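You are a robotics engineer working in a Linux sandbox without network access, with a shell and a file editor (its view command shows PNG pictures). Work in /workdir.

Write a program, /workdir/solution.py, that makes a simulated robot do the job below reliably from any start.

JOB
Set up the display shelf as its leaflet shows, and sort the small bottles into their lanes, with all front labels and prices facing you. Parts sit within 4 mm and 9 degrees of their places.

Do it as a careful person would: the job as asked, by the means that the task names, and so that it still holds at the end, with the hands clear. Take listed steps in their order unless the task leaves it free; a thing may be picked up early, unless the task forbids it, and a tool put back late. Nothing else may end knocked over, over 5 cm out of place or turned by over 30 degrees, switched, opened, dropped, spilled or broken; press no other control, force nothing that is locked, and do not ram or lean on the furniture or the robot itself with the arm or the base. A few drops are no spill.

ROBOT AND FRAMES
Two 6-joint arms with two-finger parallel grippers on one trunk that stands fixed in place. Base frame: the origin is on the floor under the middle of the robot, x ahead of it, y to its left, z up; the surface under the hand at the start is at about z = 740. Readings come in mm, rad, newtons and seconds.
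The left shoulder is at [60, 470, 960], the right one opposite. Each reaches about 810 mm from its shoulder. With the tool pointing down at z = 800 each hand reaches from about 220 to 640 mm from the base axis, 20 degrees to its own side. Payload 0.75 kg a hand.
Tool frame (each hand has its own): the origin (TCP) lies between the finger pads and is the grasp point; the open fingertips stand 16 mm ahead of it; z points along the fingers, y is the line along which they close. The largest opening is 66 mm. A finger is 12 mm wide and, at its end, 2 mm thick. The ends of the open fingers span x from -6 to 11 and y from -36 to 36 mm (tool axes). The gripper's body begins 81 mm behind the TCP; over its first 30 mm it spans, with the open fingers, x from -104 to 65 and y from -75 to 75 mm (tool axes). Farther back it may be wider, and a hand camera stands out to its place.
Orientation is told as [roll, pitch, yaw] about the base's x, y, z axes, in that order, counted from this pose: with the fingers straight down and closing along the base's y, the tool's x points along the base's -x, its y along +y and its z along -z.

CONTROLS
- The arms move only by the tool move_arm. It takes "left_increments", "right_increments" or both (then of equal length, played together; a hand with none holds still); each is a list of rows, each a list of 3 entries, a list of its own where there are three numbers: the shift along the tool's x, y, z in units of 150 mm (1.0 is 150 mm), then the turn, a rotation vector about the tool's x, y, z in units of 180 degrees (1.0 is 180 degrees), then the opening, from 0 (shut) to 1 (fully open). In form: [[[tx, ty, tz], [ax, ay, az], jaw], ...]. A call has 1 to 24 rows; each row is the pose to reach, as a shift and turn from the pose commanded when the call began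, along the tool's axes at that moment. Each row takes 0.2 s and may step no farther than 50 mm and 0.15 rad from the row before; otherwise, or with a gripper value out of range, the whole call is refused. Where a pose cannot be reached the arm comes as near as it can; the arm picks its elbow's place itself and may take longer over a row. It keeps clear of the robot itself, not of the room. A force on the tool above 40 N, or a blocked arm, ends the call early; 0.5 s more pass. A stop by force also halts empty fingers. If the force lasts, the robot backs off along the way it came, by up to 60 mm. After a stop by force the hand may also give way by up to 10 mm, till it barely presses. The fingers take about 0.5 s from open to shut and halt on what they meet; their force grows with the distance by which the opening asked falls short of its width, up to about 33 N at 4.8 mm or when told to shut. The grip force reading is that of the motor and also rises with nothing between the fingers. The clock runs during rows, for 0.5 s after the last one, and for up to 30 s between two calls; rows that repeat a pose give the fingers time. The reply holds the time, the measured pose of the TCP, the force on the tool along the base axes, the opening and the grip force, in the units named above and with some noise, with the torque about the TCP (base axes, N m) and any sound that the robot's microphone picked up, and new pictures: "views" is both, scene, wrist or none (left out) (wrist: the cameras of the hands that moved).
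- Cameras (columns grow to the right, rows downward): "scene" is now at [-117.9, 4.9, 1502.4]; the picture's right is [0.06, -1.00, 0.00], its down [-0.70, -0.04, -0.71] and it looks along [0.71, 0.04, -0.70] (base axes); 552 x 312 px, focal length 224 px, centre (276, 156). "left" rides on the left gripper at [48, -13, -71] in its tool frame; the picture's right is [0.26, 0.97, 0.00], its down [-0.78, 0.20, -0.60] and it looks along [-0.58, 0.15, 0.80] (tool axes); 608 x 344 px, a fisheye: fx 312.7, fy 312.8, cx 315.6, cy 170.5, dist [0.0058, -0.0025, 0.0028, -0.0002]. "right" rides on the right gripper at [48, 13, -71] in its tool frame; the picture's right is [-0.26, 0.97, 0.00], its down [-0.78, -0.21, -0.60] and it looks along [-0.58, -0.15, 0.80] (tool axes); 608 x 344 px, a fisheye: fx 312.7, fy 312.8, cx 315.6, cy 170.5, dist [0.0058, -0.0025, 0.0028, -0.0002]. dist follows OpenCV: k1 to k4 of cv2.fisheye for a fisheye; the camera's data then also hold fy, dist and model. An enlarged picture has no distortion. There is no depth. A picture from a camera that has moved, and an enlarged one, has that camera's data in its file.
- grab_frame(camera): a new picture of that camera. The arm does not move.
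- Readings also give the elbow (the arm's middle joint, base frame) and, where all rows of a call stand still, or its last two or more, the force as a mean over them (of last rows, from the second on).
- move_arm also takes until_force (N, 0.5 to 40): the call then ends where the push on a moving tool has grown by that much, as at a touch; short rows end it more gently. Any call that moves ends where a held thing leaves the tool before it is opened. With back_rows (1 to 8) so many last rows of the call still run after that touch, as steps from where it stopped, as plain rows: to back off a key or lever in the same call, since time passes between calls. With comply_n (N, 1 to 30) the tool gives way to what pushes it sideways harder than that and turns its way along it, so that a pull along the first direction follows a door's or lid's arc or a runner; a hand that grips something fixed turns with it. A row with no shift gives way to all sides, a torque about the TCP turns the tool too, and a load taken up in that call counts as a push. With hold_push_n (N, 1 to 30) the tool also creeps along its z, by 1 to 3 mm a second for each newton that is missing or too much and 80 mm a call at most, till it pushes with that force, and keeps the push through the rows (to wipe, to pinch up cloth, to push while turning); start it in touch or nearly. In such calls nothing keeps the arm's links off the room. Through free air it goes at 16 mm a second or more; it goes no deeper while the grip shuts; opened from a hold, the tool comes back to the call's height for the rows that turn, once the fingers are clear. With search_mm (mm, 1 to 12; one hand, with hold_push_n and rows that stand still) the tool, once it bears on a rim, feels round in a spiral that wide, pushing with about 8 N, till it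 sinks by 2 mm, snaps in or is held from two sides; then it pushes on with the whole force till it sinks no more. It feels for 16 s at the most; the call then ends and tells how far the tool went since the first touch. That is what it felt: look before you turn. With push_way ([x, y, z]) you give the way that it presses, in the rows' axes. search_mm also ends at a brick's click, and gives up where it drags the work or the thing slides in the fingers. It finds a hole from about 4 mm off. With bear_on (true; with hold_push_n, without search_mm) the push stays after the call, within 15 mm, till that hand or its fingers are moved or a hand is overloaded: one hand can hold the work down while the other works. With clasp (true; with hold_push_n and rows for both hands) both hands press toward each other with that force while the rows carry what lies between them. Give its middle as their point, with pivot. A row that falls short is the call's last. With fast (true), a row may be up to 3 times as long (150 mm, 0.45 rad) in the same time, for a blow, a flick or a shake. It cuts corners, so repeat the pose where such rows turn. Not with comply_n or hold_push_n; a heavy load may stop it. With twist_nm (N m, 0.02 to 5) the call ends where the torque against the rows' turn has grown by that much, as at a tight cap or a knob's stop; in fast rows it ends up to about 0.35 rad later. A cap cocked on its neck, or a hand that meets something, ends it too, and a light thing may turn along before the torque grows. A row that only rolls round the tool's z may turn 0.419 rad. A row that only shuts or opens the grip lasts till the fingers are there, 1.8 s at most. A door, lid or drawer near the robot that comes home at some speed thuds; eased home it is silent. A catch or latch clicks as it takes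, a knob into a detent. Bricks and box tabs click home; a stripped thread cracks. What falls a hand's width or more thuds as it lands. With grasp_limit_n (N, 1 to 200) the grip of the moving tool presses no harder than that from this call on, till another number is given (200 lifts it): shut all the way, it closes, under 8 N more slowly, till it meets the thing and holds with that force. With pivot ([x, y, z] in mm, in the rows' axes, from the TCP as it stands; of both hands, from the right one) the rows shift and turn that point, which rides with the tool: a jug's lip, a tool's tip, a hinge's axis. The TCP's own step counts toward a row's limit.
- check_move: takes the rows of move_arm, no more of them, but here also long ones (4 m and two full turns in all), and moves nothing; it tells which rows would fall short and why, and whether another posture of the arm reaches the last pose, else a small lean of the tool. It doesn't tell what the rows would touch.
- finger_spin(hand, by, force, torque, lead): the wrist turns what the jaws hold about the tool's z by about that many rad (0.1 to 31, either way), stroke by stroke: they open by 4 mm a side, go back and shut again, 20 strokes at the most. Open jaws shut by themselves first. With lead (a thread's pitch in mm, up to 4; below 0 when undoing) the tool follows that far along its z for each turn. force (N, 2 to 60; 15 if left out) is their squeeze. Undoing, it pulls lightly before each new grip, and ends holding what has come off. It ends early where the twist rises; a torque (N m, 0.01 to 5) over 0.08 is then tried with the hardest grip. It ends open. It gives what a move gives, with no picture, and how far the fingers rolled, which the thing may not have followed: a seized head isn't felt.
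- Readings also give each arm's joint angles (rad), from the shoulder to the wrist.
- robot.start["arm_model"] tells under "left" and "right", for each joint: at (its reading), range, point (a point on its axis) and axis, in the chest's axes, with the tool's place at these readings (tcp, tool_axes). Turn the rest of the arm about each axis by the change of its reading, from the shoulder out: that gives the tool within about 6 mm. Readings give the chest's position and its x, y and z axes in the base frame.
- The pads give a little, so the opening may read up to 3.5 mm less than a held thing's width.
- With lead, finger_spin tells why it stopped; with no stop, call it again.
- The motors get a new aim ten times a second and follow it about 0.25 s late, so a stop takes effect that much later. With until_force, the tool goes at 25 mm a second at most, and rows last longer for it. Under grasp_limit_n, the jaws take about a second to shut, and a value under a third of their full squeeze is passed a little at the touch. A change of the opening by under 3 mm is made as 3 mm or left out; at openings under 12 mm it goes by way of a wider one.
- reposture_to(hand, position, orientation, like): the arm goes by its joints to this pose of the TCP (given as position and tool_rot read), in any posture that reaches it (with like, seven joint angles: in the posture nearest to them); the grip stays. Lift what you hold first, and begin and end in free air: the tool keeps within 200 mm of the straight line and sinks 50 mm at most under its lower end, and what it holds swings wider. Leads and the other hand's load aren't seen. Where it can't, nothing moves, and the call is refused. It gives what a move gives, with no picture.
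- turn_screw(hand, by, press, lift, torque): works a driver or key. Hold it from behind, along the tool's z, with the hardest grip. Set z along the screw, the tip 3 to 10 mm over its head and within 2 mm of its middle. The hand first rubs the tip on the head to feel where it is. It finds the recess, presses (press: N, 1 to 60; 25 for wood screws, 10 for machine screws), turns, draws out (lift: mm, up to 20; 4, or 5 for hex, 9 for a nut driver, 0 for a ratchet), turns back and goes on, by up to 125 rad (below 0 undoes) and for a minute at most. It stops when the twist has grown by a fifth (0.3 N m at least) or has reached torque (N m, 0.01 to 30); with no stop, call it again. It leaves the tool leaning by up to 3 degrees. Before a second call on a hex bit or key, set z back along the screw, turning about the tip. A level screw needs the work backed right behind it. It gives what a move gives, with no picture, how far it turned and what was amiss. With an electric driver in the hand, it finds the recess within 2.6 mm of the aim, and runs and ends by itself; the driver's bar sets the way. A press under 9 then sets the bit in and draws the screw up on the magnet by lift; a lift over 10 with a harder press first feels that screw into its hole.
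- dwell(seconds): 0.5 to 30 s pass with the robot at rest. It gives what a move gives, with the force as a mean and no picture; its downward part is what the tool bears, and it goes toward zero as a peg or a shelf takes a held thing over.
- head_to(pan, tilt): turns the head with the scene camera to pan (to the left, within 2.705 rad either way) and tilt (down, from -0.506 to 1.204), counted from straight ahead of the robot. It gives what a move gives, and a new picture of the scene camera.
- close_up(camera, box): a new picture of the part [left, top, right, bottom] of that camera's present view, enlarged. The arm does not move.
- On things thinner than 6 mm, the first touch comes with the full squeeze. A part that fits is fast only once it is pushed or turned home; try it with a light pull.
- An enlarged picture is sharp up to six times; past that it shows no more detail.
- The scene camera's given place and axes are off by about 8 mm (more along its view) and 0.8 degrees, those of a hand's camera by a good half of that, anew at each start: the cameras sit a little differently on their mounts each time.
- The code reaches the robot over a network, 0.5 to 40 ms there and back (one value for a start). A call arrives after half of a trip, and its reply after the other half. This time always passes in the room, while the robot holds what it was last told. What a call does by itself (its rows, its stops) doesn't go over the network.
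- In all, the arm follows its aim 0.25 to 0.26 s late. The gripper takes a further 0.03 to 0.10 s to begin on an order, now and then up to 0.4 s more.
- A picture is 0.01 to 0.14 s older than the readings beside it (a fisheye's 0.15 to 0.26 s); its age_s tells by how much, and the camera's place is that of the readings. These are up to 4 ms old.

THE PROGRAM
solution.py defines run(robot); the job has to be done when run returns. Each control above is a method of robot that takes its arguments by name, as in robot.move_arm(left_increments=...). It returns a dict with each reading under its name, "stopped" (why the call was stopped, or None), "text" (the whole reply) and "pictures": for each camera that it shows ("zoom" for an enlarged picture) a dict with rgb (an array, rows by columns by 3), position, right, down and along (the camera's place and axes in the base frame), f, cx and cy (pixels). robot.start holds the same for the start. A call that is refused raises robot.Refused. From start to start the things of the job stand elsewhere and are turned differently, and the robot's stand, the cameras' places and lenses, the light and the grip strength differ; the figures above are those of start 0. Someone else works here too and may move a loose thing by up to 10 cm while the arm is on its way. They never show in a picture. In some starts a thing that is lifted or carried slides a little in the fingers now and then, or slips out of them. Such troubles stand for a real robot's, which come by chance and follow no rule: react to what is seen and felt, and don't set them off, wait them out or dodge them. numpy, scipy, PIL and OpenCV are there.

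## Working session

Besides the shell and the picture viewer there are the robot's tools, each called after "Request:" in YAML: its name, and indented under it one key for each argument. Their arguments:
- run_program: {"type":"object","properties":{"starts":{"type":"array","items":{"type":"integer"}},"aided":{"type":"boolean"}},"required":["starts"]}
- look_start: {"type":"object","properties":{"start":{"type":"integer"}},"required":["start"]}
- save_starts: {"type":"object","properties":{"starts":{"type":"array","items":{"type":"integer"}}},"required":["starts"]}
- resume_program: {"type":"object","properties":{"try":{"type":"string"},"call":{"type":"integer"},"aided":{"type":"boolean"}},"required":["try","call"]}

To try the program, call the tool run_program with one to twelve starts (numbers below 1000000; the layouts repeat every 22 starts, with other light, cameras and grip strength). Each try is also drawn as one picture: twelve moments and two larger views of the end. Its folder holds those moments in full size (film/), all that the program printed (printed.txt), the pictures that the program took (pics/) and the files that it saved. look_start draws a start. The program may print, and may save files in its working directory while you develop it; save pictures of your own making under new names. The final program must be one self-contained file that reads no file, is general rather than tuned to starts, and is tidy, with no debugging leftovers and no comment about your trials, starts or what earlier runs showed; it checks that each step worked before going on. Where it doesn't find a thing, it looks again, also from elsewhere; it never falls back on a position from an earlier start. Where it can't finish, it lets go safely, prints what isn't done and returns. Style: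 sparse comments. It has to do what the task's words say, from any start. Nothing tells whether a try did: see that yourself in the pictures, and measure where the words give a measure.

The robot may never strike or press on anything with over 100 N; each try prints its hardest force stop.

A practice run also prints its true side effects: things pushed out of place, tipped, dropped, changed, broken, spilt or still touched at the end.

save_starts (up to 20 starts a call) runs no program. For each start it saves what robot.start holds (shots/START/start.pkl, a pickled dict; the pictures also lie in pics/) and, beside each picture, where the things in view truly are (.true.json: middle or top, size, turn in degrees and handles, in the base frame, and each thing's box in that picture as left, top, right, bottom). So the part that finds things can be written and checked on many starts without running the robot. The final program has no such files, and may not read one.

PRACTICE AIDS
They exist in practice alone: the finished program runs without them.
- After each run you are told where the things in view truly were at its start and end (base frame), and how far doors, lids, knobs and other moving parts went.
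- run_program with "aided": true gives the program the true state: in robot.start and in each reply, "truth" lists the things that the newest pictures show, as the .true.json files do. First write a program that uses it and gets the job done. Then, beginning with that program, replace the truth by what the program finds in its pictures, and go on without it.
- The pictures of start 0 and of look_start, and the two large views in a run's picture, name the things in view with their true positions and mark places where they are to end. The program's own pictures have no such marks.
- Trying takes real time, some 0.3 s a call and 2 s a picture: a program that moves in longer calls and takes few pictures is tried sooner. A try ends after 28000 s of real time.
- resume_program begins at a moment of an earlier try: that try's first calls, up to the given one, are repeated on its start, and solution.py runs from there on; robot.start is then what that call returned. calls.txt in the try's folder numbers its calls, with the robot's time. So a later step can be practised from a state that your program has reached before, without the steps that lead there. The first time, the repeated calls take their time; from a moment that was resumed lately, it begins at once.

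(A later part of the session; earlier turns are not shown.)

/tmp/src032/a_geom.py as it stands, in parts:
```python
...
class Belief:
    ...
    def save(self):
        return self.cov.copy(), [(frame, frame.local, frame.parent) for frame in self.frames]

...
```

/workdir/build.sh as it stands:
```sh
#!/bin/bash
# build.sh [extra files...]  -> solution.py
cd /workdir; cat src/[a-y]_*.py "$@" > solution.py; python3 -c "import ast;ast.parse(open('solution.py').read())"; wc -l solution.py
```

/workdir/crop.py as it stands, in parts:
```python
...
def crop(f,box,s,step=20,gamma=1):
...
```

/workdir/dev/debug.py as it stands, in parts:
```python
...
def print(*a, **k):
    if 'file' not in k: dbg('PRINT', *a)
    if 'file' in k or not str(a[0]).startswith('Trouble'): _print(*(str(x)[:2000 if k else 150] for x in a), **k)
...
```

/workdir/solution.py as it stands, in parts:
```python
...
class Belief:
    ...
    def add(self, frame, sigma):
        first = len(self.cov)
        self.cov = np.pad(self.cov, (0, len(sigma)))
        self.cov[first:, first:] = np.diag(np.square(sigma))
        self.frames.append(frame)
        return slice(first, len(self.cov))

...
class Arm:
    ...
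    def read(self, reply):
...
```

```bash
cd /workdir && cat src/f_site.py
```

```text
# ---------------------------------------------------------------- what stands where

UPRIGHT = spread(1, 1, 0.02, 0.005, 0.005, 1)
SLOT_PLAY, BOTTLE_PLAY = spread(0.7, 0.7, 0.2, 0.1, 3, 0.6), spread(300, 300, 0.3, 0.1, 0.1, 300)
SLOT_APPROACH, TABLE_APPROACH = [(0, 0, 30), (0, 0, 17)], [(0, 0, 30), (0, 0, 6)]
LANE_APPROACH = [(-25, -10, 75), (-5, 0, 66), (-5, 0, 19), (0, 0, 17), (0, 0, 4)]
SHELF_SLOTS = {
    "divider stand": ([pose(DIVIDER_X, y - LANE / 2, DECK) @ about("z", np.pi / 2) for y in LANES[:-1]],
                      [(-5, 0, 46), (-4, 0, 16), (-0.5, 0, 15)]),
    "guard stand": ([pose(0, 0, DECK)], [(-3, 0, 72), (-1, 0, 42), (0, 0, 29)]),
    "ticket stand": ([pose(TICKET_X, y, DECK) for y in LANES], SLOT_APPROACH)}
ROUND_TURNS = np.arange(-180, 180, 1.5) * DEG


class Part(Frame):
    """A loose thing of the job. Its doubt is how unsure the turn of a round one is."""

    def __init__(self, belief, kind, local, sigma, parent=None):
        super().__init__(belief, local, sigma, parent, kind.shape, kind.name)
        self.kind, self.doubt, self.origin = kind, np.pi, None

    @property
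    def fallen(self):
        return not isinstance(self.parent, Hand) and lean_of(self.T) > 16 * DEG


def turns_on(z, degrees):
    return [pose(z=z) @ about("z", angle * DEG) for angle in degrees]


def inside_any(things, shape, T):
    middle = apply(T, shape.corners.mean(0))
    spots = [(apply(inv(thing.T), middle), thing.shape) for thing in things]
    return any(((spot > other.low - 8) & (spot < other.high + 8)).all() for spot, other in spots)


class Site:
    """The estimate of the work place, and the looks that keep it up to date."""

    def __init__(self, robot):
        self.robot, self.belief = robot, Belief()
        self.arms = [Arm(robot, side, self.belief) for side in ("left", "right")]
        self.lenses = dict(robot.start["pictures"], **robot.head_to(pan=0.08, tilt=0.82)["pictures"])
        self.camera = Frame(self.belief, camera_pose(self.lenses["scene"]), spread(6, 6, 10, 0.6, 0.6, 0.6),
                            name="scene")
        self.platform = Frame(self.belief, pose(z=TABLE_Z), UPRIGHT * (9, 1, 1, 1, 1, 0.7), None, PLATFORM, "platform")
        self.fixtures, self.parts = {"platform": self.platform}, []
        self.order, self.bare, self.shelved = None, [], set()

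    def things(self, *but):
        return [thing for thing in [*self.fixtures.values(), *self.parts] if thing not in but]

    def bodies(self, camera, but=None):
        found = [(thing.shape, thing.T) for thing in self.things(but)]
        for arm in self.arms:
            found += [(arm.hand.shape, arm.hand.T)] + ([] if camera is arm.camera else arm.bodies())
        return found

    def landmarks(self):
        return [fixture for name, fixture in self.fixtures.items() if name == "shelf" or name in STANDS]

    def lacks(self, kind):
        return STOCK.count(kind) - sum(part.kind is kind for part in self.parts)

    def slots(self, kind):
        """The seats that take a kind of plate: those of the shelf, from the left, then those of its stand."""
        name = next(name for name in STANDS if kind in STANDS[name][2])
        places, approach = SHELF_SLOTS[name]
        seats = [Seat(self.fixtures.get("shelf"), place, approach, SLOT_PLAY) for place in places]
        seats += [Seat(self.fixtures.get(name), pose(x, y, STAND_FLOOR), SLOT_APPROACH, SLOT_PLAY)
                  for x, y in STANDS[name][3]]
        return [seat for seat in seats if seat.holder]

    def is_free(self, T, but=None):
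        return all(apart(part.T, T)[0] > 15 for part in self.parts if part is not but)

    def close_up(self, camera, box):
        picture = self.robot.close_up(camera=camera.name, box=[int(round(side)) for side in box])["pictures"]["zoom"]
        return Shot(picture, camera)

    def scene_box(self, points):
        whole = Shot(self.lenses["scene"], self.camera)
        pixels = whole.pixels(apply(inv(self.camera.T), points))
        size = whole.size * np.clip((np.ptp(pixels, axis=0) / whole.size).max(), 1 / 6, 1)
        return np.clip((pixels.min(0) + pixels.max(0) - size) / 2, 0, whole.size - size), size

    def scene_shot(self, *things, border=12):
        points = np.vstack([apply(thing.T, thing.shape.skin[::3]) for thing in things])
        corner, size = self.scene_box(np.vstack([points + border, points - border]))
        self.camera.loosen(spread(0.08, 0.08, 0.15, 0.006, 0.006, 0.006))
        return self.close_up(self.camera, np.r_[corner, corner + size])

    def closer(self, view, thing, border=25):
        return self.scene_shot(thing, border=border) if view.camera is self.camera else view

    def hand_shot(self, arm):
        """A wide view past the fingers; the pause lets the camera's delay pass."""
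        time.sleep(0.25)
        lens = self.lenses[arm.side]
        box = np.array([-0.74, -0.32, 0.74, -0.14]) * lens["f"] + 2 * [lens["cx"], lens["cy"]]
        return self.close_up(arm.camera, box)

    def hand_look(self, arm):
        """A hand's picture, after it has corrected that hand's pose by the landmarks in it."""
        shot = self.hand_shot(arm)
        if self.landmarks():
            self.fit(shot, self.landmarks(), 0.55)
        return shot

    def overview(self):
        """One picture of the whole table, joined from four enlarged ones."""
        corner, size = self.scene_box(np.array(list(itertools.product((300, 760), (-480, 660), (720, 930)))))
        tiles = [self.close_up(self.camera, np.r_[corner + size * 0.49 * at, corner + size * (0.51 + 0.49 * at)])
                 for at in np.array([(0, 0), (1, 0), (0, 1), (1, 1)])]
        first = tiles[0]
        joined = np.full((*(first.size[::-1] * 1.94).astype(int), 3), np.nan, np.float32)
        for tile in tiles:
            scale = first.f / tile.f
            placed = cv2.warpAffine(tile.rgb, np.c_[np.eye(2) * scale, first.centre - tile.centre * scale],
                                    joined.shape[1::-1], borderValue=3 * [np.nan])
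            both = np.isfinite(joined + placed)
            joined = np.where(np.isnan(joined), placed * (joined[both].sum() + 1) / (placed[both].sum() + 1), joined)
        cx, cy = first.centre + 0.5
        return Shot(dict(rgb=np.nan_to_num(joined), f=first.f, cx=cx, cy=cy), self.camera)

    def fit(self, shot, things, least=0.45):
        return fit(shot, things, lambda: self.bodies(shot.camera), least)

    def surface(self, shot, part):
        return shot.surface([(part.shape, part.T)] + self.bodies(shot.camera, part))

    def spot(self, shots, part, wider, centre=np.eye(4), least=0.45):
        """Fits a part to pictures, if need be ever farther from its estimate. None means that it is hidden."""
        before, best, kept, fallen = self.belief.save(), 0.0, None, part.fallen
        for reach, needed in ((0, least), (1, 0.55), (3, 0.6)):
            part.loosen(wider * reach, centre)
            shares = [share for share in [self.fit(shot, [part], 0.52) for shot in shots] if share is not None]
            if not reach:
                views = len(shares)
            if not views:
                return None
            share = sum(shares) / max(views, len(shares))
            if self.is_free(part.T, part) and (fallen or not part.fallen) and share > max(needed, best + 0.03 * reach):
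                best, kept = share, self.belief.save()
            self.belief.restore(before)
            if best > 0.92 - 0.2 * reach:
                break
        if kept:
            self.belief.restore(kept)
            for shot in shots if part.kind.round else []:
                self.read_label(shot, part)
        return bool(kept)

    def read_label(self, shot, part):
        """Turns a round bottle's estimate as its label shows, weighed against what was known."""
        points, tone = self.surface(shot, part)
        square = (unit(points * (1, 1, 0)) * unit(apply(inv(part.T), shot.camera.T[:3, 3]) - points)).sum(1) > 0.2
        odds = label_odds(part.shape, points[square], tone[square], ROUND_TURNS)
        odds *= np.exp(-0.5 * (ROUND_TURNS / part.doubt) ** 2) + 1e-4
        turn = ROUND_TURNS[odds.argmax()]
        part.spin(turn)
        part.doubt = max(np.sqrt(np.average(2 - 2 * np.cos(ROUND_TURNS - turn), weights=odds)), 4 * DEG)

    def read_price(self, shot, ticket):
        """Turns a ticket's estimate round unless its printed side is where the picture has it."""
        points, tone = self.surface(shot, ticket)
        price = tone[(np.abs(points[:, 1:] - (0, 23.5)) < (24, 7.5)).all(1)].mean(1)
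        if len(price) > 30 and (price.std() > 0.15) != (apply(inv(ticket.T), shot.camera.T[:3, 3])[0] < 0):
            ticket.spin(np.pi)

    def search(self, view, upset=False):
        """Looks in a view for all that is not found yet; tells whether everything now is."""
        if "shelf" not in self.fixtures:
            self.find_fixture(view, "shelf", SHELF, range(-42, 43, 3))
        if "leaflet" not in self.fixtures:
            self.find_leaflet(view)
        places = self.fallen_places(view) if upset else []
        self.find_fallen(view, places, 0.75)
        self.find_bottles(view)
        self.find_fallen(view, places, 0.68)
        for name, (_, _, kinds, _) in STANDS.items():
            if any(map(self.lacks, kinds)):
                self.find_stand(view, name)
                self.find_plates(view, kinds, self.fixtures.get(name))
                if self.shelved.intersection(kinds):
                    self.find_plates(view, kinds, self.fixtures["shelf"])
        if view.camera is self.camera:
            self.fit(view, [self.platform], 0.3)
            self.find_bare_table(view)
        return {"shelf", "leaflet"} <= set(self.fixtures) and not any(map(self.lacks, STOCK))

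    def find_fixture(self, view, name, shape, degrees):
        """Adds a fixture at the best fitting of the places that look like it; gives the picture that confirms it."""
        places = [T for _, T in detect(view, shape, turns_on(TABLE_Z, degrees), 25)
                  if not inside_any(self.fixtures.values(), shape, T)]
        before, best = self.belief.save(), (0.3, None)
        fixture = self.fixtures[name] = Frame(self.belief, np.eye(4), UPRIGHT, None, shape, name)
        start = self.belief.save()
        for T in places[:6]:
            fixture.reset(T, UPRIGHT * (12, 12, 1, 1, 1, 6))
            share = self.fit(view, [fixture], 0.3) or 0
            if share > best[0] + 0.05:
                best = share, self.belief.save()
            self.belief.restore(start)
        if best[1]:
            self.belief.restore(best[1])
            fixture.loosen(UPRIGHT)
            shot = self.closer(view, fixture)
            if (self.fit(shot, [fixture]) or 0) > 0.6:
                return shot
        del self.fixtures[name]
        return self.belief.restore(before)

    def find_leaflet(self, view):
        """Finds the leaflet, and reads the order of the lanes from its plan."""
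        shot = self.find_fixture(view, "leaflet", LEAFLET, range(-30, 31, 3))
        if shot:
            page = inv(shot.camera.T) @ self.fixtures["leaflet"].T @ LEAFLET_PAGE
            cell = np.array([(0, y, z + row) for y in range(-8, 9) for z in range(-5, 6) for row in PLAN_ROWS])
            lanes = [shot.colours(shot.pixels(apply(page, cell + (0, y, 0)))).mean(0) for y in PLAN_LANES]
            tops = [np.average([colour for _, colour in kind.shape.lofts[:2]], 0, (3, 1)) for kind in BOTTLES]
            misses = log_colour(np.array(lanes))[:, None] - log_colour(np.array(tops))
            self.order = linear_sum_assignment(misses.var(2) + 0.1 * misses.mean(2) ** 2)[1]

    def find_stand(self, view, name):
        """Searches for a stand, unless it still is where it was."""
        (_, _, kinds, slots), stand = STANDS[name], self.fixtures.get(name)
        if stand:
            if (self.fit(self.closer(view, stand), [stand]) or 1) > 0.4:
                return
            self.parts = [part for part in self.parts if part.parent is not stand]
            del self.fixtures[name]
        bare = stand_shape(*STANDS[name])
        plates = [loft for x, y in slots for loft in moved(kinds[0].shape.lofts, x, y, STAND_FLOOR)]
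        full = self.lacks(kinds[0]) == len(slots)
        filled = Shape(*bare.lofts, *((rings, colour if full else None) for rings, colour in plates), slack=bare.slack)
        if self.find_fixture(view, name, filled, np.arange(-90, 90, 500 / bare.high[1])):
            self.fixtures[name].shape = bare

    def find_plates(self, view, kinds, holder):
        """Tries the missing ones of these kinds in a holder's free slots, matched to them by colour."""
        missing = [kind for kind in dict.fromkeys(kinds) for _ in range(self.lacks(kind))]
        seats = [seat for seat in self.slots(kinds[0]) if seat.holder is holder and self.is_free(seat.T)]
        shot = missing and seats and self.closer(view, holder, 55)
        while missing and seats:
            bodies = [(kinds[0].shape, seat.T) for seat in seats]
            faces = [shot.surface([body] + bodies + self.bodies(shot.camera)) for body in bodies]
            pairs = linear_sum_assignment([[colour_misfit(kind.shape, *face) for kind in missing] for face in faces])
            parts = [Part(self.belief, missing[k], seats[at].local, SLOT_PLAY, holder) for at, k in zip(*pairs)]
            seats = [seat for at, seat in enumerate(seats) if at not in pairs[0]]
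            self.parts += parts
            for part in parts:
                if not self.spot([shot], part, SLOT_PLAY):
                    self.parts.remove(part)
                    continue
                missing.remove(part.kind)
                if part.kind in TICKETS:
                    self.read_price(shot, part)

    def find_bottles(self, view):
        known, rests = len(self.parts), turns_on(TABLE_Z + TRAY_FLOOR, range(0, 360, 30))
        places = [(kind, *at) for kind in filter(self.lacks, BOTTLES) for at in detect(view, kind.shape, rests, 5)]
        for least in (0.66, 0.56):
            for kind, _, T in sorted(places, key=lambda place: -place[1]):
                if self.lacks(kind) and not inside_any(self.parts, kind.shape, T):
                    poses = [T @ turn for turn in turns_on(0, (0,) if kind.round else range(0, 360, 60))]
                    self.try_part(view, kind, poses, spread(7, 7, 0.5, 0.02, 0.02, 1 if kind.round else 18), least)
        found = self.parts[known:]
        for part in found:
            group = [other for other in found if apart(other.T, part.T)[0] < 220]
            if len(group) > 4 and not inside_any(self.fixtures.values(), TRAY, part.T):
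                feet = np.array([other.T[:2, 3] for other in group])
                across = np.linalg.svd(feet - feet.mean(0))[2][1]
                T = pose(*feet.mean(0), TABLE_Z) @ about("z", np.arctan2(across[1], across[0]))
                tray = Frame(self.belief, T, UPRIGHT * (5, 5, 1, 1, 1, 3), None, TRAY, f"tray {len(self.fixtures)}")
                self.fixtures[tray.name] = tray
                self.fit(self.closer(view, tray), [tray], 0.3)
        for part in found:
            self.parts.remove(part)
            turns = turns_on(self.floor_at(part.T) - part.T[2, 3], (0,) if part.kind.round else (0, 180))
            self.try_part(view, part.kind, [part.T @ turn for turn in turns], spread(4, 4, 0.5, 0.02, 0.02, 6), 0.5)

    def fallen_places(self, view):
        """The places that look most like a missing bottle that lies or leans."""
        places = []
        for kind in filter(self.lacks, BOTTLES):
            shape = kind.shape
            leans = [about("y", lean * DEG) @ pose(z=-shape.high[2] / 2) for lean in np.linspace(-90, 90, 9) if lean]
            rests = [turn @ T for T in leans
                     for turn in turns_on(TABLE_Z - apply(T, shape.skin)[:, 2].min(), range(0, 360, 12))]
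            found = detect(view, shape, rests, 200)
            places += [(kind, T) for _, T in found if not inside_any(self.parts, shape, T)][:10]
        return places

    def find_fallen(self, view, places, least):
        for kind, T in places:
            if self.lacks(kind) and not inside_any(self.parts, kind.shape, T):
                poses = [T @ turn for turn in turns_on(0, (0,) if kind.round else range(0, 360, 90))]
                part = self.try_part(view, kind, poses, spread(9, 9, 9, 9, 9, 1 if kind.round else 20), least)
                if part and (lean_of(part.T) < 4 * DEG or self.mostly_hidden(view, part)):
                    self.parts.remove(part)
                elif part:
                    self.ground(part, view.camera.T[:3, 3])

    def mostly_hidden(self, view, part):
        return len(self.surface(view, part)[0]) < 0.25 * len(view.surface([(part.shape, part.T)])[0])

    def ground(self, part, eye):
        """Levels an estimate that is nearly level, and shifts it along the line of sight onto what is under it."""
        T, lean = part.T, lean_of(part.T)
        if 86 * DEG < lean < 95 * DEG:
            T = between(upright(T), T, [90 * DEG / lean])[0]
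        poses = np.array([pose(*unit(eye - T[:3, 3]) * step) @ T for step in range(-10, 26)])
        clear = Relief(self.fixtures.values()).clears(poses, part.shape.skin, 0)
        part.reset(poses[clear.argmax()] if clear.any() else T, spread(0.5, 0.5, 0.5, 0.5, 0.5, 2))

    def floor_at(self, T):
        for fixture in self.fixtures.values():
            spot, shape = (inv(fixture.T) @ T)[:2, 3], fixture.shape
            if shape in (TRAY, SHELF) and ((spot > shape.low[:2]) & (spot < shape.high[:2])).all():
                return TABLE_Z + (TRAY_FLOOR if shape is TRAY else DECK)
        return TABLE_Z

    def try_part(self, view, kind, poses, sigma, least):
        """Adds a part at the best of some rough poses, if enough of its edges show there."""
        before = self.belief.save()
        part = Part(self.belief, kind, poses[0], sigma)
        self.parts.append(part)
        shot, outcomes = self.closer(view, part), []
        start = self.belief.save()
        for T in poses:
            part.reset(T, 0 * sigma)
            part.loosen(sigma, pose(z=kind.shape.high[2] / 2))
            share = self.fit(shot, [part]) or 0
            if share > least and not inside_any(self.parts[:-1], kind.shape, part.T):
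                misfit = colour_misfit(kind.shape, *self.surface(shot, part))
                outcomes.append((share - 0.5 * misfit, self.belief.save()))
            self.belief.restore(start)
        if not outcomes:
            self.parts.remove(part)
            return self.belief.restore(before)
        self.belief.restore(max(outcomes, key=lambda outcome: outcome[0])[1])
        if kind.round:
            self.read_label(shot, part)
        return part

    def find_bare_table(self, view):
        """Places before the shelf that show the table's wood all round."""
        places = np.array(list(itertools.product(range(230, 351, 20), range(-300, 301, 20), [TABLE_Z])))
        patch = np.array(list(itertools.product(range(-40, 41, 10), range(-40, 41, 10), [0])))
        pixels = view.pixels(apply(inv(view.camera.T), places[:, None] + patch))
        wood = likeness(view.colours(pixels, balanced(view.rgb)), WOOD) > 0.15
        self.bare = places[wood.mean(1) > 0.9]
```

```bash
cd /workdir && ./build.sh && awk 'length>120' solution.py | wc -l && grep -n "open(\|truth\|pickle\|imwrite\|np.save\|debug" solution.py; python3 - <<'EOF'
import ast, collections, re
src=open('/workdir/solution.py').read()
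tree=ast.parse(src)
words=collections.Counter(re.findall(r'[A-Za-z_]\w*',src))
names=set()
for n in ast.walk(tree):
    if isinstance(n,(ast.FunctionDef,ast.ClassDef)): names.add(n.name)
    elif isinstance(n,ast.Name) and isinstance(n.ctx,ast.Store): names.add(n.id)
    elif isinstance(n,ast.Attribute) and isinstance(n.ctx,ast.Store): names.add(n.attr)
    elif isinstance(n,ast.alias): names.add((n.asname or n.name).split('.')[0])
    elif isinstance(n,ast.arg): names.add(n.arg)
print('once only:',[n for n in names if words[n]<2])
for f in ast.walk(tree):
    if isinstance(f,ast.FunctionDef):
        st={n.id for n in ast.walk(f) if isinstance(n,ast.Name) and isinstance(n.ctx,ast.Store)}|{a.arg for a in f.args.args}
        ld={n.id for n in ast.walk(f) if isinstance(n,ast.Name) and isinstance(n.ctx,ast.Load)}
        u=st-ld-{'_','self'}
        if u: print(f.name,u)
EOF
cp -r src /tmp/src032; md5sum solution.py
```

```text
2141 solution.py
0
once only: []
ae012410385f419dde5a0e86b3422420  solution.py
```

Request:
run_program:
  starts: [254,255,256,257,258,259]
  aided: false

```text
start 254: the program ran to its end; ended at 1323 s after 1113 calls; force stops 0; side effects: none; picture: runs/032_start254/film.png
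truly, at the start (base frame, mm): lane divider middle [393.0, 374.0, 775.0], turned -90.0 degrees; lane divider middle [427.0, 374.0, 775.0], turned -90.0 degrees; lane divider middle [461.0, 374.0, 775.0], turned -90.0 degrees; front guard middle [682.0, 81.0, 768.0], turned -89.0 degrees; toilet cleaner ticket middle [385.0, -265.0, 771.0], turned -74.0 degrees; bathroom cleaner ticket middle [312.0, -186.0, 771.0], turned -74.0 degrees; bleach ticket middle [338.0, -278.0, 771.0], turned -74.0 degrees; floor cleaner ticket middle [359.0, -173.0, 771.0], turned -74.0 degrees; small bleach bottle middle [570.0, 502.0, 837.0], turned 58.0 degrees; small toilet cleaner bottle middle [583.0, 416.0, 829.0], turned -74.0 degrees; small floor cleaner bottle middle [596.0, 327.0, 829.0], turned 90.0 degrees; small bathroom cleaner bottle middle [648.0, 513.0, 829.0], turned -96.0 degrees; small toilet cleaner bottle middle [661.0, 425.0, 829.0], turned 113.0 degrees; small bleach bottle middle [673.0, 339.0, 837.0], turned -152.0 degrees; small bathroom cleaner bottle middle [585.0, -172.0, 829.0], turned 94.0 degrees; small floor cleaner bottle middle [582.0, -260.0, 829.0], turned -102.0 degrees
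truly, at the end (base frame, mm): lane divider middle [546.0, -13.0, 783.0], turned 0.0 degrees; lane divider middle [546.0, 143.0, 783.0], turned -180.0 degrees; lane divider middle [546.0, 65.0, 783.0], turned 0.0 degrees; front guard middle [458.0, 64.0, 776.0], turned -90.0 degrees; toilet cleaner ticket middle [433.0, 182.0, 779.0], turned -90.0 degrees; bathroom cleaner ticket middle [433.0, 104.0, 779.0], turned -90.0 degrees; bleach ticket middle [433.0, 27.0, 779.0], turned -90.0 degrees; floor cleaner ticket middle [433.0, -52.0, 779.0], turned -90.0 degrees; small bleach bottle middle [593.0, 26.0, 849.0], turned -90.0 degrees; small toilet cleaner bottle middle [592.0, 183.0, 841.0], turned -88.0 degrees; small floor cleaner bottle middle [496.0, -50.0, 842.0], turned -88.0 degrees; small bathroom cleaner bottle middle [593.0, 103.0, 841.0], turned -90.0 degrees; small toilet cleaner bottle middle [497.0, 181.0, 841.0], turned -90.0 degrees; small bleach bottle middle [496.0, 25.0, 849.0], turned -89.0 degrees; small bathroom cleaner bottle middle [498.0, 104.0, 841.0], turned -90.0 degrees; small floor cleaner bottle middle [594.0, -52.0, 842.0], turned -90.0 degrees
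The display is set up.

start 255: the program ran to its end; ended at 1316 s after 1118 calls; force stops 0; side effects: none; picture: runs/032_start255/film.png
truly, at the start (base frame, mm): lane divider middle [344.0, 363.0, 775.0], turned -107.0 degrees; lane divider middle [376.0, 353.0, 775.0], turned -107.0 degrees; lane divider middle [409.0, 343.0, 775.0], turned -107.0 degrees; front guard middle [639.0, 67.0, 768.0], turned -91.0 degrees; toilet cleaner ticket middle [405.0, -276.0, 771.0], turned -94.0 degrees; bathroom cleaner ticket middle [364.0, -177.0, 771.0], turned -94.0 degrees; bleach ticket middle [357.0, -273.0, 771.0], turned -94.0 degrees; floor cleaner ticket middle [411.0, -180.0, 771.0], turned -94.0 degrees; small bleach bottle middle [564.0, 493.0, 837.0], turned 47.0 degrees; small toilet cleaner bottle middle [559.0, 406.0, 829.0], turned -85.0 degrees; small floor cleaner bottle middle [553.0, 317.0, 829.0], turned 79.0 degrees; small bathroom cleaner bottle middle [642.0, 488.0, 829.0], turned -107.0 degrees; small toilet cleaner bottle middle [637.0, 399.0, 829.0], turned 102.0 degrees; small bleach bottle middle [631.0, 312.0, 837.0], turned -163.0 degrees; small bathroom cleaner bottle middle [519.0, -194.0, 829.0], turned 95.0 degrees; small floor cleaner bottle middle [517.0, -282.0, 829.0], turned -101.0 degrees
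truly, at the end (base frame, mm): lane divider middle [496.0, 143.0, 783.0], turned 0.0 degrees; lane divider middle [495.0, 65.0, 783.0], turned -180.0 degrees; lane divider middle [495.0, -13.0, 783.0], turned 180.0 degrees; front guard middle [408.0, 65.0, 776.0], turned -90.0 degrees; toilet cleaner ticket middle [383.0, 181.0, 779.0], turned -90.0 degrees; bathroom cleaner ticket middle [383.0, 104.0, 779.0], turned -90.0 degrees; bleach ticket middle [383.0, 26.0, 779.0], turned -90.0 degrees; floor cleaner ticket middle [383.0, -52.0, 779.0], turned -90.0 degrees; small bleach bottle middle [544.0, 24.0, 849.0], turned -87.0 degrees; small toilet cleaner bottle middle [542.0, 183.0, 841.0], turned -87.0 degrees; small floor cleaner bottle middle [448.0, -51.0, 842.0], turned -89.0 degrees; small bathroom cleaner bottle middle [493.0, 103.0, 841.0], turned -91.0 degrees; small toilet cleaner bottle middle [495.0, 181.0, 841.0], turned -89.0 degrees; small bleach bottle middle [496.0, 25.0, 849.0], turned -89.0 degrees; small bathroom cleaner bottle middle [448.0, 103.0, 841.0], turned -91.0 degrees; small floor cleaner bottle middle [543.0, -51.0, 842.0], turned -89.0 degrees
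The display is set up.

start 256: the program ran to its end; ended at 1282 s after 1085 calls; force stops 0; side effects: none; picture: runs/032_start256/film.png
truly, at the start (base frame, mm): lane divider middle [351.0, 356.0, 775.0], turned -81.0 degrees; lane divider middle [384.0, 362.0, 775.0], turned -81.0 degrees; lane divider middle [418.0, 367.0, 775.0], turned -81.0 degrees; front guard middle [640.0, 60.0, 768.0], turned -86.0 degrees; toilet cleaner ticket middle [425.0, -313.0, 771.0], turned -108.0 degrees; bathroom cleaner ticket middle [410.0, -207.0, 771.0], turned -108.0 degrees; bleach ticket middle [379.0, -298.0, 771.0], turned -108.0 degrees; floor cleaner ticket middle [455.0, -222.0, 771.0], turned -108.0 degrees; small bleach bottle middle [523.0, 494.0, 837.0], turned 61.0 degrees; small toilet cleaner bottle middle [540.0, 409.0, 829.0], turned -71.0 degrees; small floor cleaner bottle middle [558.0, 321.0, 829.0], turned 93.0 degrees; small bathroom cleaner bottle middle [599.0, 509.0, 829.0], turned -93.0 degrees; small toilet cleaner bottle middle [617.0, 422.0, 829.0], turned 116.0 degrees; small bleach bottle middle [634.0, 337.0, 837.0], turned -149.0 degrees; small bathroom cleaner bottle middle [555.0, -188.0, 829.0], turned 97.0 degrees; small floor cleaner bottle middle [557.0, -275.0, 829.0], turned -99.0 degrees
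truly, at the end (base frame, mm): lane divider middle [496.0, 143.0, 783.0], turned -180.0 degrees; lane divider middle [495.0, 65.0, 783.0], turned 180.0 degrees; lane divider middle [495.0, -13.0, 783.0], turned 0.0 degrees; front guard middle [408.0, 64.0, 776.0], turned -90.0 degrees; toilet cleaner ticket middle [383.0, 182.0, 779.0], turned -90.0 degrees; bathroom cleaner ticket middle [383.0, 104.0, 779.0], turned -90.0 degrees; bleach ticket middle [383.0, 27.0, 779.0], turned -90.0 degrees; floor cleaner ticket middle [383.0, -52.0, 779.0], turned -90.0 degrees; small bleach bottle middle [543.0, 25.0, 849.0], turned -90.0 degrees; small toilet cleaner bottle middle [542.0, 182.0, 841.0], turned -87.0 degrees; small floor cleaner bottle middle [448.0, -50.0, 842.0], turned -87.0 degrees; small bathroom cleaner bottle middle [543.0, 103.0, 841.0], turned -90.0 degrees; small toilet cleaner bottle middle [494.0, 182.0, 841.0], turned -88.0 degrees; small bleach bottle middle [496.0, 24.0, 849.0], turned -90.0 degrees; small bathroom cleaner bottle middle [449.0, 105.0, 841.0], turned -91.0 degrees; small floor cleaner bottle middle [543.0, -53.0, 842.0], turned -90.0 degrees
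Trouble: the left arm stopped: stopped in row 8 (left hand): the held thing left the tool; the commanded pose is now the measured one.
The display is set up.

start 257: the program ran to its end; ended at 1422 s after 1231 calls; force stops 0; side effects: none; picture: runs/032_start257/film.png
truly, at the start (base frame, mm): lane divider middle [378.0, 423.0, 775.0], turned -71.0 degrees; lane divider middle [411.0, 435.0, 775.0], turned -71.0 degrees; lane divider middle [443.0, 446.0, 775.0], turned -71.0 degrees; front guard middle [688.0, 143.0, 768.0], turned -85.0 degrees; toilet cleaner ticket middle [431.0, -232.0, 771.0], turned -99.0 degrees; bathroom cleaner ticket middle [399.0, -130.0, 771.0], turned -99.0 degrees; bleach ticket middle [384.0, -224.0, 771.0], turned -99.0 degrees; floor cleaner ticket middle [446.0, -137.0, 771.0], turned -99.0 degrees; small bleach bottle middle [579.0, 558.0, 837.0], turned 51.0 degrees; small toilet cleaner bottle middle [580.0, 471.0, 829.0], turned -81.0 degrees; small floor cleaner bottle middle [581.0, 382.0, 829.0], turned 83.0 degrees; small bathroom cleaner bottle middle [657.0, 559.0, 829.0], turned -103.0 degrees; small toilet cleaner bottle middle [658.0, 470.0, 829.0], turned 106.0 degrees; small bleach bottle middle [659.0, 383.0, 837.0], turned -159.0 degrees; small bathroom cleaner bottle middle [568.0, -122.0, 829.0], turned 96.0 degrees; small floor cleaner bottle middle [568.0, -210.0, 829.0], turned -100.0 degrees
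truly, at the end (base frame, mm): lane divider middle [546.0, 37.0, 783.0], turned 0.0 degrees; lane divider middle [546.0, 193.0, 783.0], turned -180.0 degrees; lane divider middle [546.0, 115.0, 783.0], turned -180.0 degrees; front guard middle [458.0, 116.0, 776.0], turned -90.0 degrees; toilet cleaner ticket middle [433.0, 232.0, 779.0], turned -90.0 degrees; bathroom cleaner ticket middle [433.0, 154.0, 779.0], turned -90.0 degrees; bleach ticket middle [433.0, 76.0, 779.0], turned -90.0 degrees; floor cleaner ticket middle [433.0, -2.0, 779.0], turned -91.0 degrees; small bleach bottle middle [594.0, 75.0, 849.0], turned -90.0 degrees; small toilet cleaner bottle middle [592.0, 232.0, 841.0], turned -88.0 degrees; small floor cleaner bottle middle [499.0, -2.0, 842.0], turned -90.0 degrees; small bathroom cleaner bottle middle [591.0, 153.0, 841.0], turned -91.0 degrees; small toilet cleaner bottle middle [546.0, 231.0, 841.0], turned -87.0 degrees; small bleach bottle middle [546.0, 75.0, 849.0], turned -90.0 degrees; small bathroom cleaner bottle middle [547.0, 153.0, 841.0], turned -90.0 degrees; small floor cleaner bottle middle [547.0, 1.0, 842.0], turned -90.0 degrees
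Trouble: the right arm stopped: stopped in row 8 (right hand): the held thing left the tool; the commanded pose is now the measured one.
The display is set up.

start 258: the program ran to its end; ended at 1286 s after 1131 calls; force stops 0; side effects: none; picture: runs/032_start258/film.png
truly, at the start (base frame, mm): lane divider middle [358.0, 368.0, 775.0], turned -100.0 degrees; lane divider middle [391.0, 362.0, 775.0], turned -100.0 degrees; lane divider middle [425.0, 356.0, 775.0], turned -100.0 degrees; front guard middle [654.0, 69.0, 768.0], turned -92.0 degrees; toilet cleaner ticket middle [381.0, -299.0, 771.0], turned -110.0 degrees; bathroom cleaner ticket middle [369.0, -192.0, 771.0], turned -110.0 degrees; bleach ticket middle [336.0, -282.0, 771.0], turned -110.0 degrees; floor cleaner ticket middle [414.0, -209.0, 771.0], turned -110.0 degrees; small bleach bottle middle [544.0, 493.0, 837.0], turned 50.0 degrees; small toilet cleaner bottle middle [544.0, 407.0, 829.0], turned -82.0 degrees; small floor cleaner bottle middle [545.0, 317.0, 829.0], turned 82.0 degrees; small bathroom cleaner bottle middle [622.0, 493.0, 829.0], turned -104.0 degrees; small toilet cleaner bottle middle [623.0, 404.0, 829.0], turned 105.0 degrees; small bleach bottle middle [623.0, 317.0, 837.0], turned -160.0 degrees; small bathroom cleaner bottle middle [518.0, -187.0, 829.0], turned 104.0 degrees; small floor cleaner bottle middle [531.0, -274.0, 829.0], turned -92.0 degrees
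truly, at the end (base frame, mm): lane divider middle [496.0, 143.0, 783.0], turned 0.0 degrees; lane divider middle [494.0, 65.0, 783.0], turned 180.0 degrees; lane divider middle [494.0, -13.0, 783.0], turned -180.0 degrees; front guard middle [408.0, 65.0, 776.0], turned -90.0 degrees; toilet cleaner ticket middle [383.0, 181.0, 779.0], turned -90.0 degrees; bathroom cleaner ticket middle [383.0, 105.0, 779.0], turned -90.0 degrees; bleach ticket middle [383.0, 26.0, 779.0], turned -90.0 degrees; floor cleaner ticket middle [383.0, -51.0, 779.0], turned -90.0 degrees; small bleach bottle middle [543.0, 25.0, 849.0], turned -89.0 degrees; small toilet cleaner bottle middle [543.0, 182.0, 841.0], turned -87.0 degrees; small floor cleaner bottle middle [449.0, -52.0, 842.0], turned -90.0 degrees; small bathroom cleaner bottle middle [544.0, 102.0, 841.0], turned -91.0 degrees; small toilet cleaner bottle middle [495.0, 181.0, 841.0], turned -89.0 degrees; small bleach bottle middle [447.0, 25.0, 849.0], turned -91.0 degrees; small bathroom cleaner bottle middle [448.0, 104.0, 841.0], turned -91.0 degrees; small floor cleaner bottle middle [544.0, -52.0, 842.0], turned -90.0 degrees
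The display is set up.

start 259: the program ran to its end; ended at 1273 s after 1098 calls; force stops 0; side effects: none; picture: runs/032_start259/film.png
truly, at the start (base frame, mm): lane divider middle [308.0, 309.0, 775.0], turned -91.0 degrees; lane divider middle [342.0, 309.0, 775.0], turned -91.0 degrees; lane divider middle [376.0, 308.0, 775.0], turned -91.0 degrees; front guard middle [652.0, 22.0, 768.0], turned -87.0 degrees; toilet cleaner ticket middle [410.0, -357.0, 771.0], turned -70.0 degrees; bathroom cleaner ticket middle [332.0, -283.0, 771.0], turned -70.0 degrees; bleach ticket middle [364.0, -374.0, 771.0], turned -70.0 degrees; floor cleaner ticket middle [377.0, -267.0, 771.0], turned -70.0 degrees; small bleach bottle middle [562.0, 457.0, 837.0], turned 44.0 degrees; small toilet cleaner bottle middle [553.0, 370.0, 829.0], turned -88.0 degrees; small floor cleaner bottle middle [545.0, 281.0, 829.0], turned 76.0 degrees; small bathroom cleaner bottle middle [640.0, 449.0, 829.0], turned -110.0 degrees; small toilet cleaner bottle middle [631.0, 360.0, 829.0], turned 99.0 degrees; small bleach bottle middle [622.0, 274.0, 837.0], turned -166.0 degrees; small bathroom cleaner bottle middle [516.0, -222.0, 829.0], turned 96.0 degrees; small floor cleaner bottle middle [516.0, -310.0, 829.0], turned -100.0 degrees
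truly, at the end (base frame, mm): lane divider middle [495.0, 93.0, 783.0], turned 180.0 degrees; lane divider middle [494.0, 15.0, 783.0], turned -180.0 degrees; lane divider middle [496.0, -63.0, 783.0], turned 0.0 degrees; front guard middle [408.0, 15.0, 776.0], turned -90.0 degrees; toilet cleaner ticket middle [383.0, 132.0, 779.0], turned -90.0 degrees; bathroom cleaner ticket middle [383.0, 55.0, 779.0], turned -90.0 degrees; bleach ticket middle [383.0, -23.0, 779.0], turned -90.0 degrees; floor cleaner ticket middle [383.0, -101.0, 779.0], turned -90.0 degrees; small bleach bottle middle [496.0, -25.0, 849.0], turned -89.0 degrees; small toilet cleaner bottle middle [542.0, 132.0, 841.0], turned -87.0 degrees; small floor cleaner bottle middle [446.0, -101.0, 842.0], turned -90.0 degrees; small bathroom cleaner bottle middle [495.0, 53.0, 841.0], turned -90.0 degrees; small toilet cleaner bottle middle [494.0, 132.0, 841.0], turned -89.0 degrees; small bleach bottle middle [448.0, -24.0, 849.0], turned -89.0 degrees; small bathroom cleaner bottle middle [449.0, 53.0, 841.0], turned -91.0 degrees; small floor cleaner bottle middle [544.0, -101.0, 842.0], turned -90.0 degrees
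The display is set up.
```

```bash
cd /workdir && ls runs/032_start254 runs/032_start254/film && ls runs/032_start254/pics | tail -8 && python3 -c "
from PIL import Image; import glob
for f in sorted(glob.glob('runs/032_start254/film/*'))[-3:]: print(f, Image.open(f).size)
print(Image.open('runs/032_start254/film.png').size)"; cat dev/final.py
```

```text
runs/032_start254:
calls.txt
film
film.png
pics
printed.txt
solution.py

runs/032_start254/film:
00_0s.png
01_29s.png
02_92s.png
03_135s.png
04_211s.png
05_298s.png
06_463s.png
07_638s.png
08_790s.png
09_923s.png
10_1137s.png
11_1323s.png
994_zoom.json
994_zoom.png
995_zoom.json
995_zoom.png
997_zoom.json
997_zoom.png
998_zoom.json
998_zoom.png
runs/032_start254/film/09_923s.png (640, 400)
runs/032_start254/film/10_1137s.png (640, 400)
runs/032_start254/film/11_1323s.png (640, 400)
(1280, 1000)
import sys,glob,pickle,os,numpy as np
np.set_printoptions(suppress=True,precision=1,linewidth=200)
allE={}
for run in sorted(sum([glob.glob(f'/workdir/runs/{p}*') for p in sys.argv[1:]],[])):
    ids=sorted(int(f[:-4]) for f in os.listdir(run+'/snap') if f.endswith('pkl') and int(f[:-4])<9000); slots={}
    for i in ids:
        d=pickle.load(open(f'{run}/snap/{i}.pkl','rb')); sh=dict(d['things']).get('shelf')
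        if sh is None: continue
        ox,oy=8+50*round((sh[0,3]-8)/50),15+50*round((sh[1,3]-15)/50)
        for t in d['truth']:
            if 'bottle' not in t['name']: continue
            lane=['toilet','bathroom','bleach','floor'].index(t['name'].split()[1]); c=np.array(t['centre'])
            for r,x in enumerate((134.7,86.8,38.9)):
                e=c[:2]-(ox+x,oy+117-78*lane)
                if np.hypot(*e)<15: slots[lane,r]=np.r_[e,(t['yaw']+270)%360-180]
    for k,v in slots.items(): allE.setdefault(k,[]).append(v)
    V=np.array(list(slots.values())); print(os.path.basename(run),len(slots),'worst',np.sort(np.hypot(V[:,0],V[:,1]))[-3:],'yaw',np.abs(V[:,2]).max())
for k in sorted(allE): V=np.array(allE[k]); print(k,len(V),V.mean(0),V.std(0))
```

View /workdir/runs/032_start256/film.png

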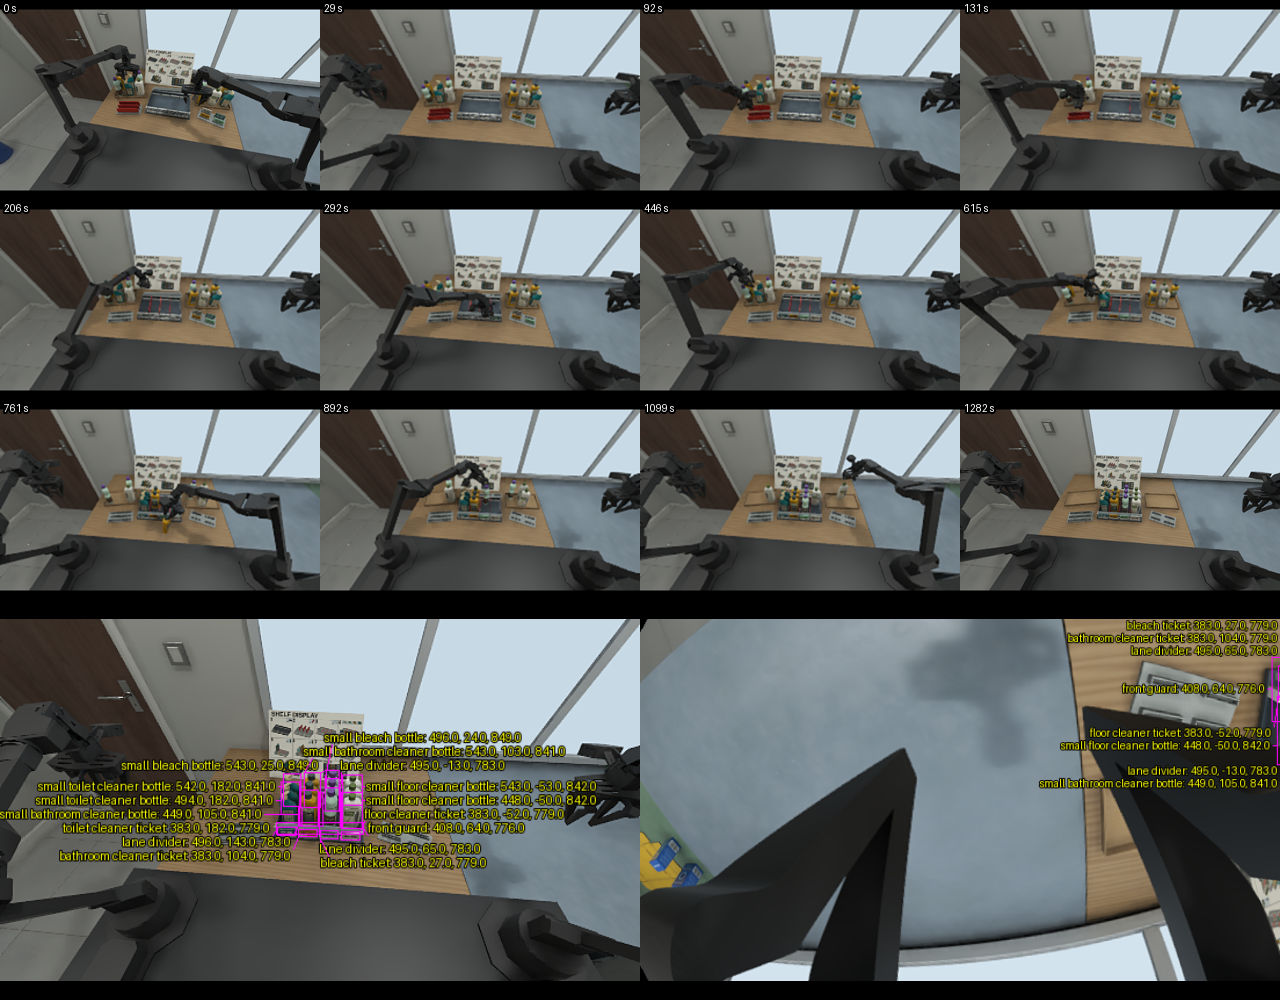

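```bash
cd /workdir && cat > dev/ends.py <<'EOF'
import sys,glob,os,shutil
from PIL import Image, ImageDraw
runs=sorted(sum([glob.glob(f'/workdir/runs/{p}*') for p in sys.argv[1:]],[]))
ims=[]
for r in runs:
    ids=sorted(int(os.path.basename(f).split('_')[0]) for f in glob.glob(r+'/pics/*_zoom.png'))
    os.makedirs(r+'/end',exist_ok=True)
    for i in ids[-4:]:
        for f in glob.glob(f'{r}/pics/{i:03d}_zoom.*'): shutil.copy(f,r+'/end')
    ids=sorted(int(os.path.basename(f).split('_')[0]) for f in glob.glob(r+'/end/*_zoom.png'))
    im=Image.open(f'{r}/end/{ids[-1]:03d}_zoom.png').convert('RGB')
    print(r,ids,im.size)
    w,h=im.size
    im=im.crop((w//2-h//2,0,w//2+h//2,h)).resize((520,520),Image.LANCZOS)
    ImageDraw.Draw(im).text((4,4),os.path.basename(r),fill=(255,0,0))
    ims.append(im)
M=Image.new('RGB',(520*3,520*((len(ims)+2)//3)))
for k,im in enumerate(ims): M.paste(im,(520*(k%3),520*(k//3)))
M.save('/workdir/m.png')
EOF
python3 dev/ends.py 032
```

```text
/workdir/runs/032_start254 [1164, 1168, 1169, 1173] (552, 312)
/workdir/runs/032_start255 [1171, 1172, 1177, 1178] (552, 312)
/workdir/runs/032_start256 [1136, 1140, 1141, 1145] (552, 312)
/workdir/runs/032_start257 [1284, 1288, 1289, 1293] (552, 312)
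/workdir/runs/032_start258 [1184, 1185, 1190, 1191] (552, 312)
/workdir/runs/032_start259 [1149, 1153, 1154, 1159] (552, 312)
```

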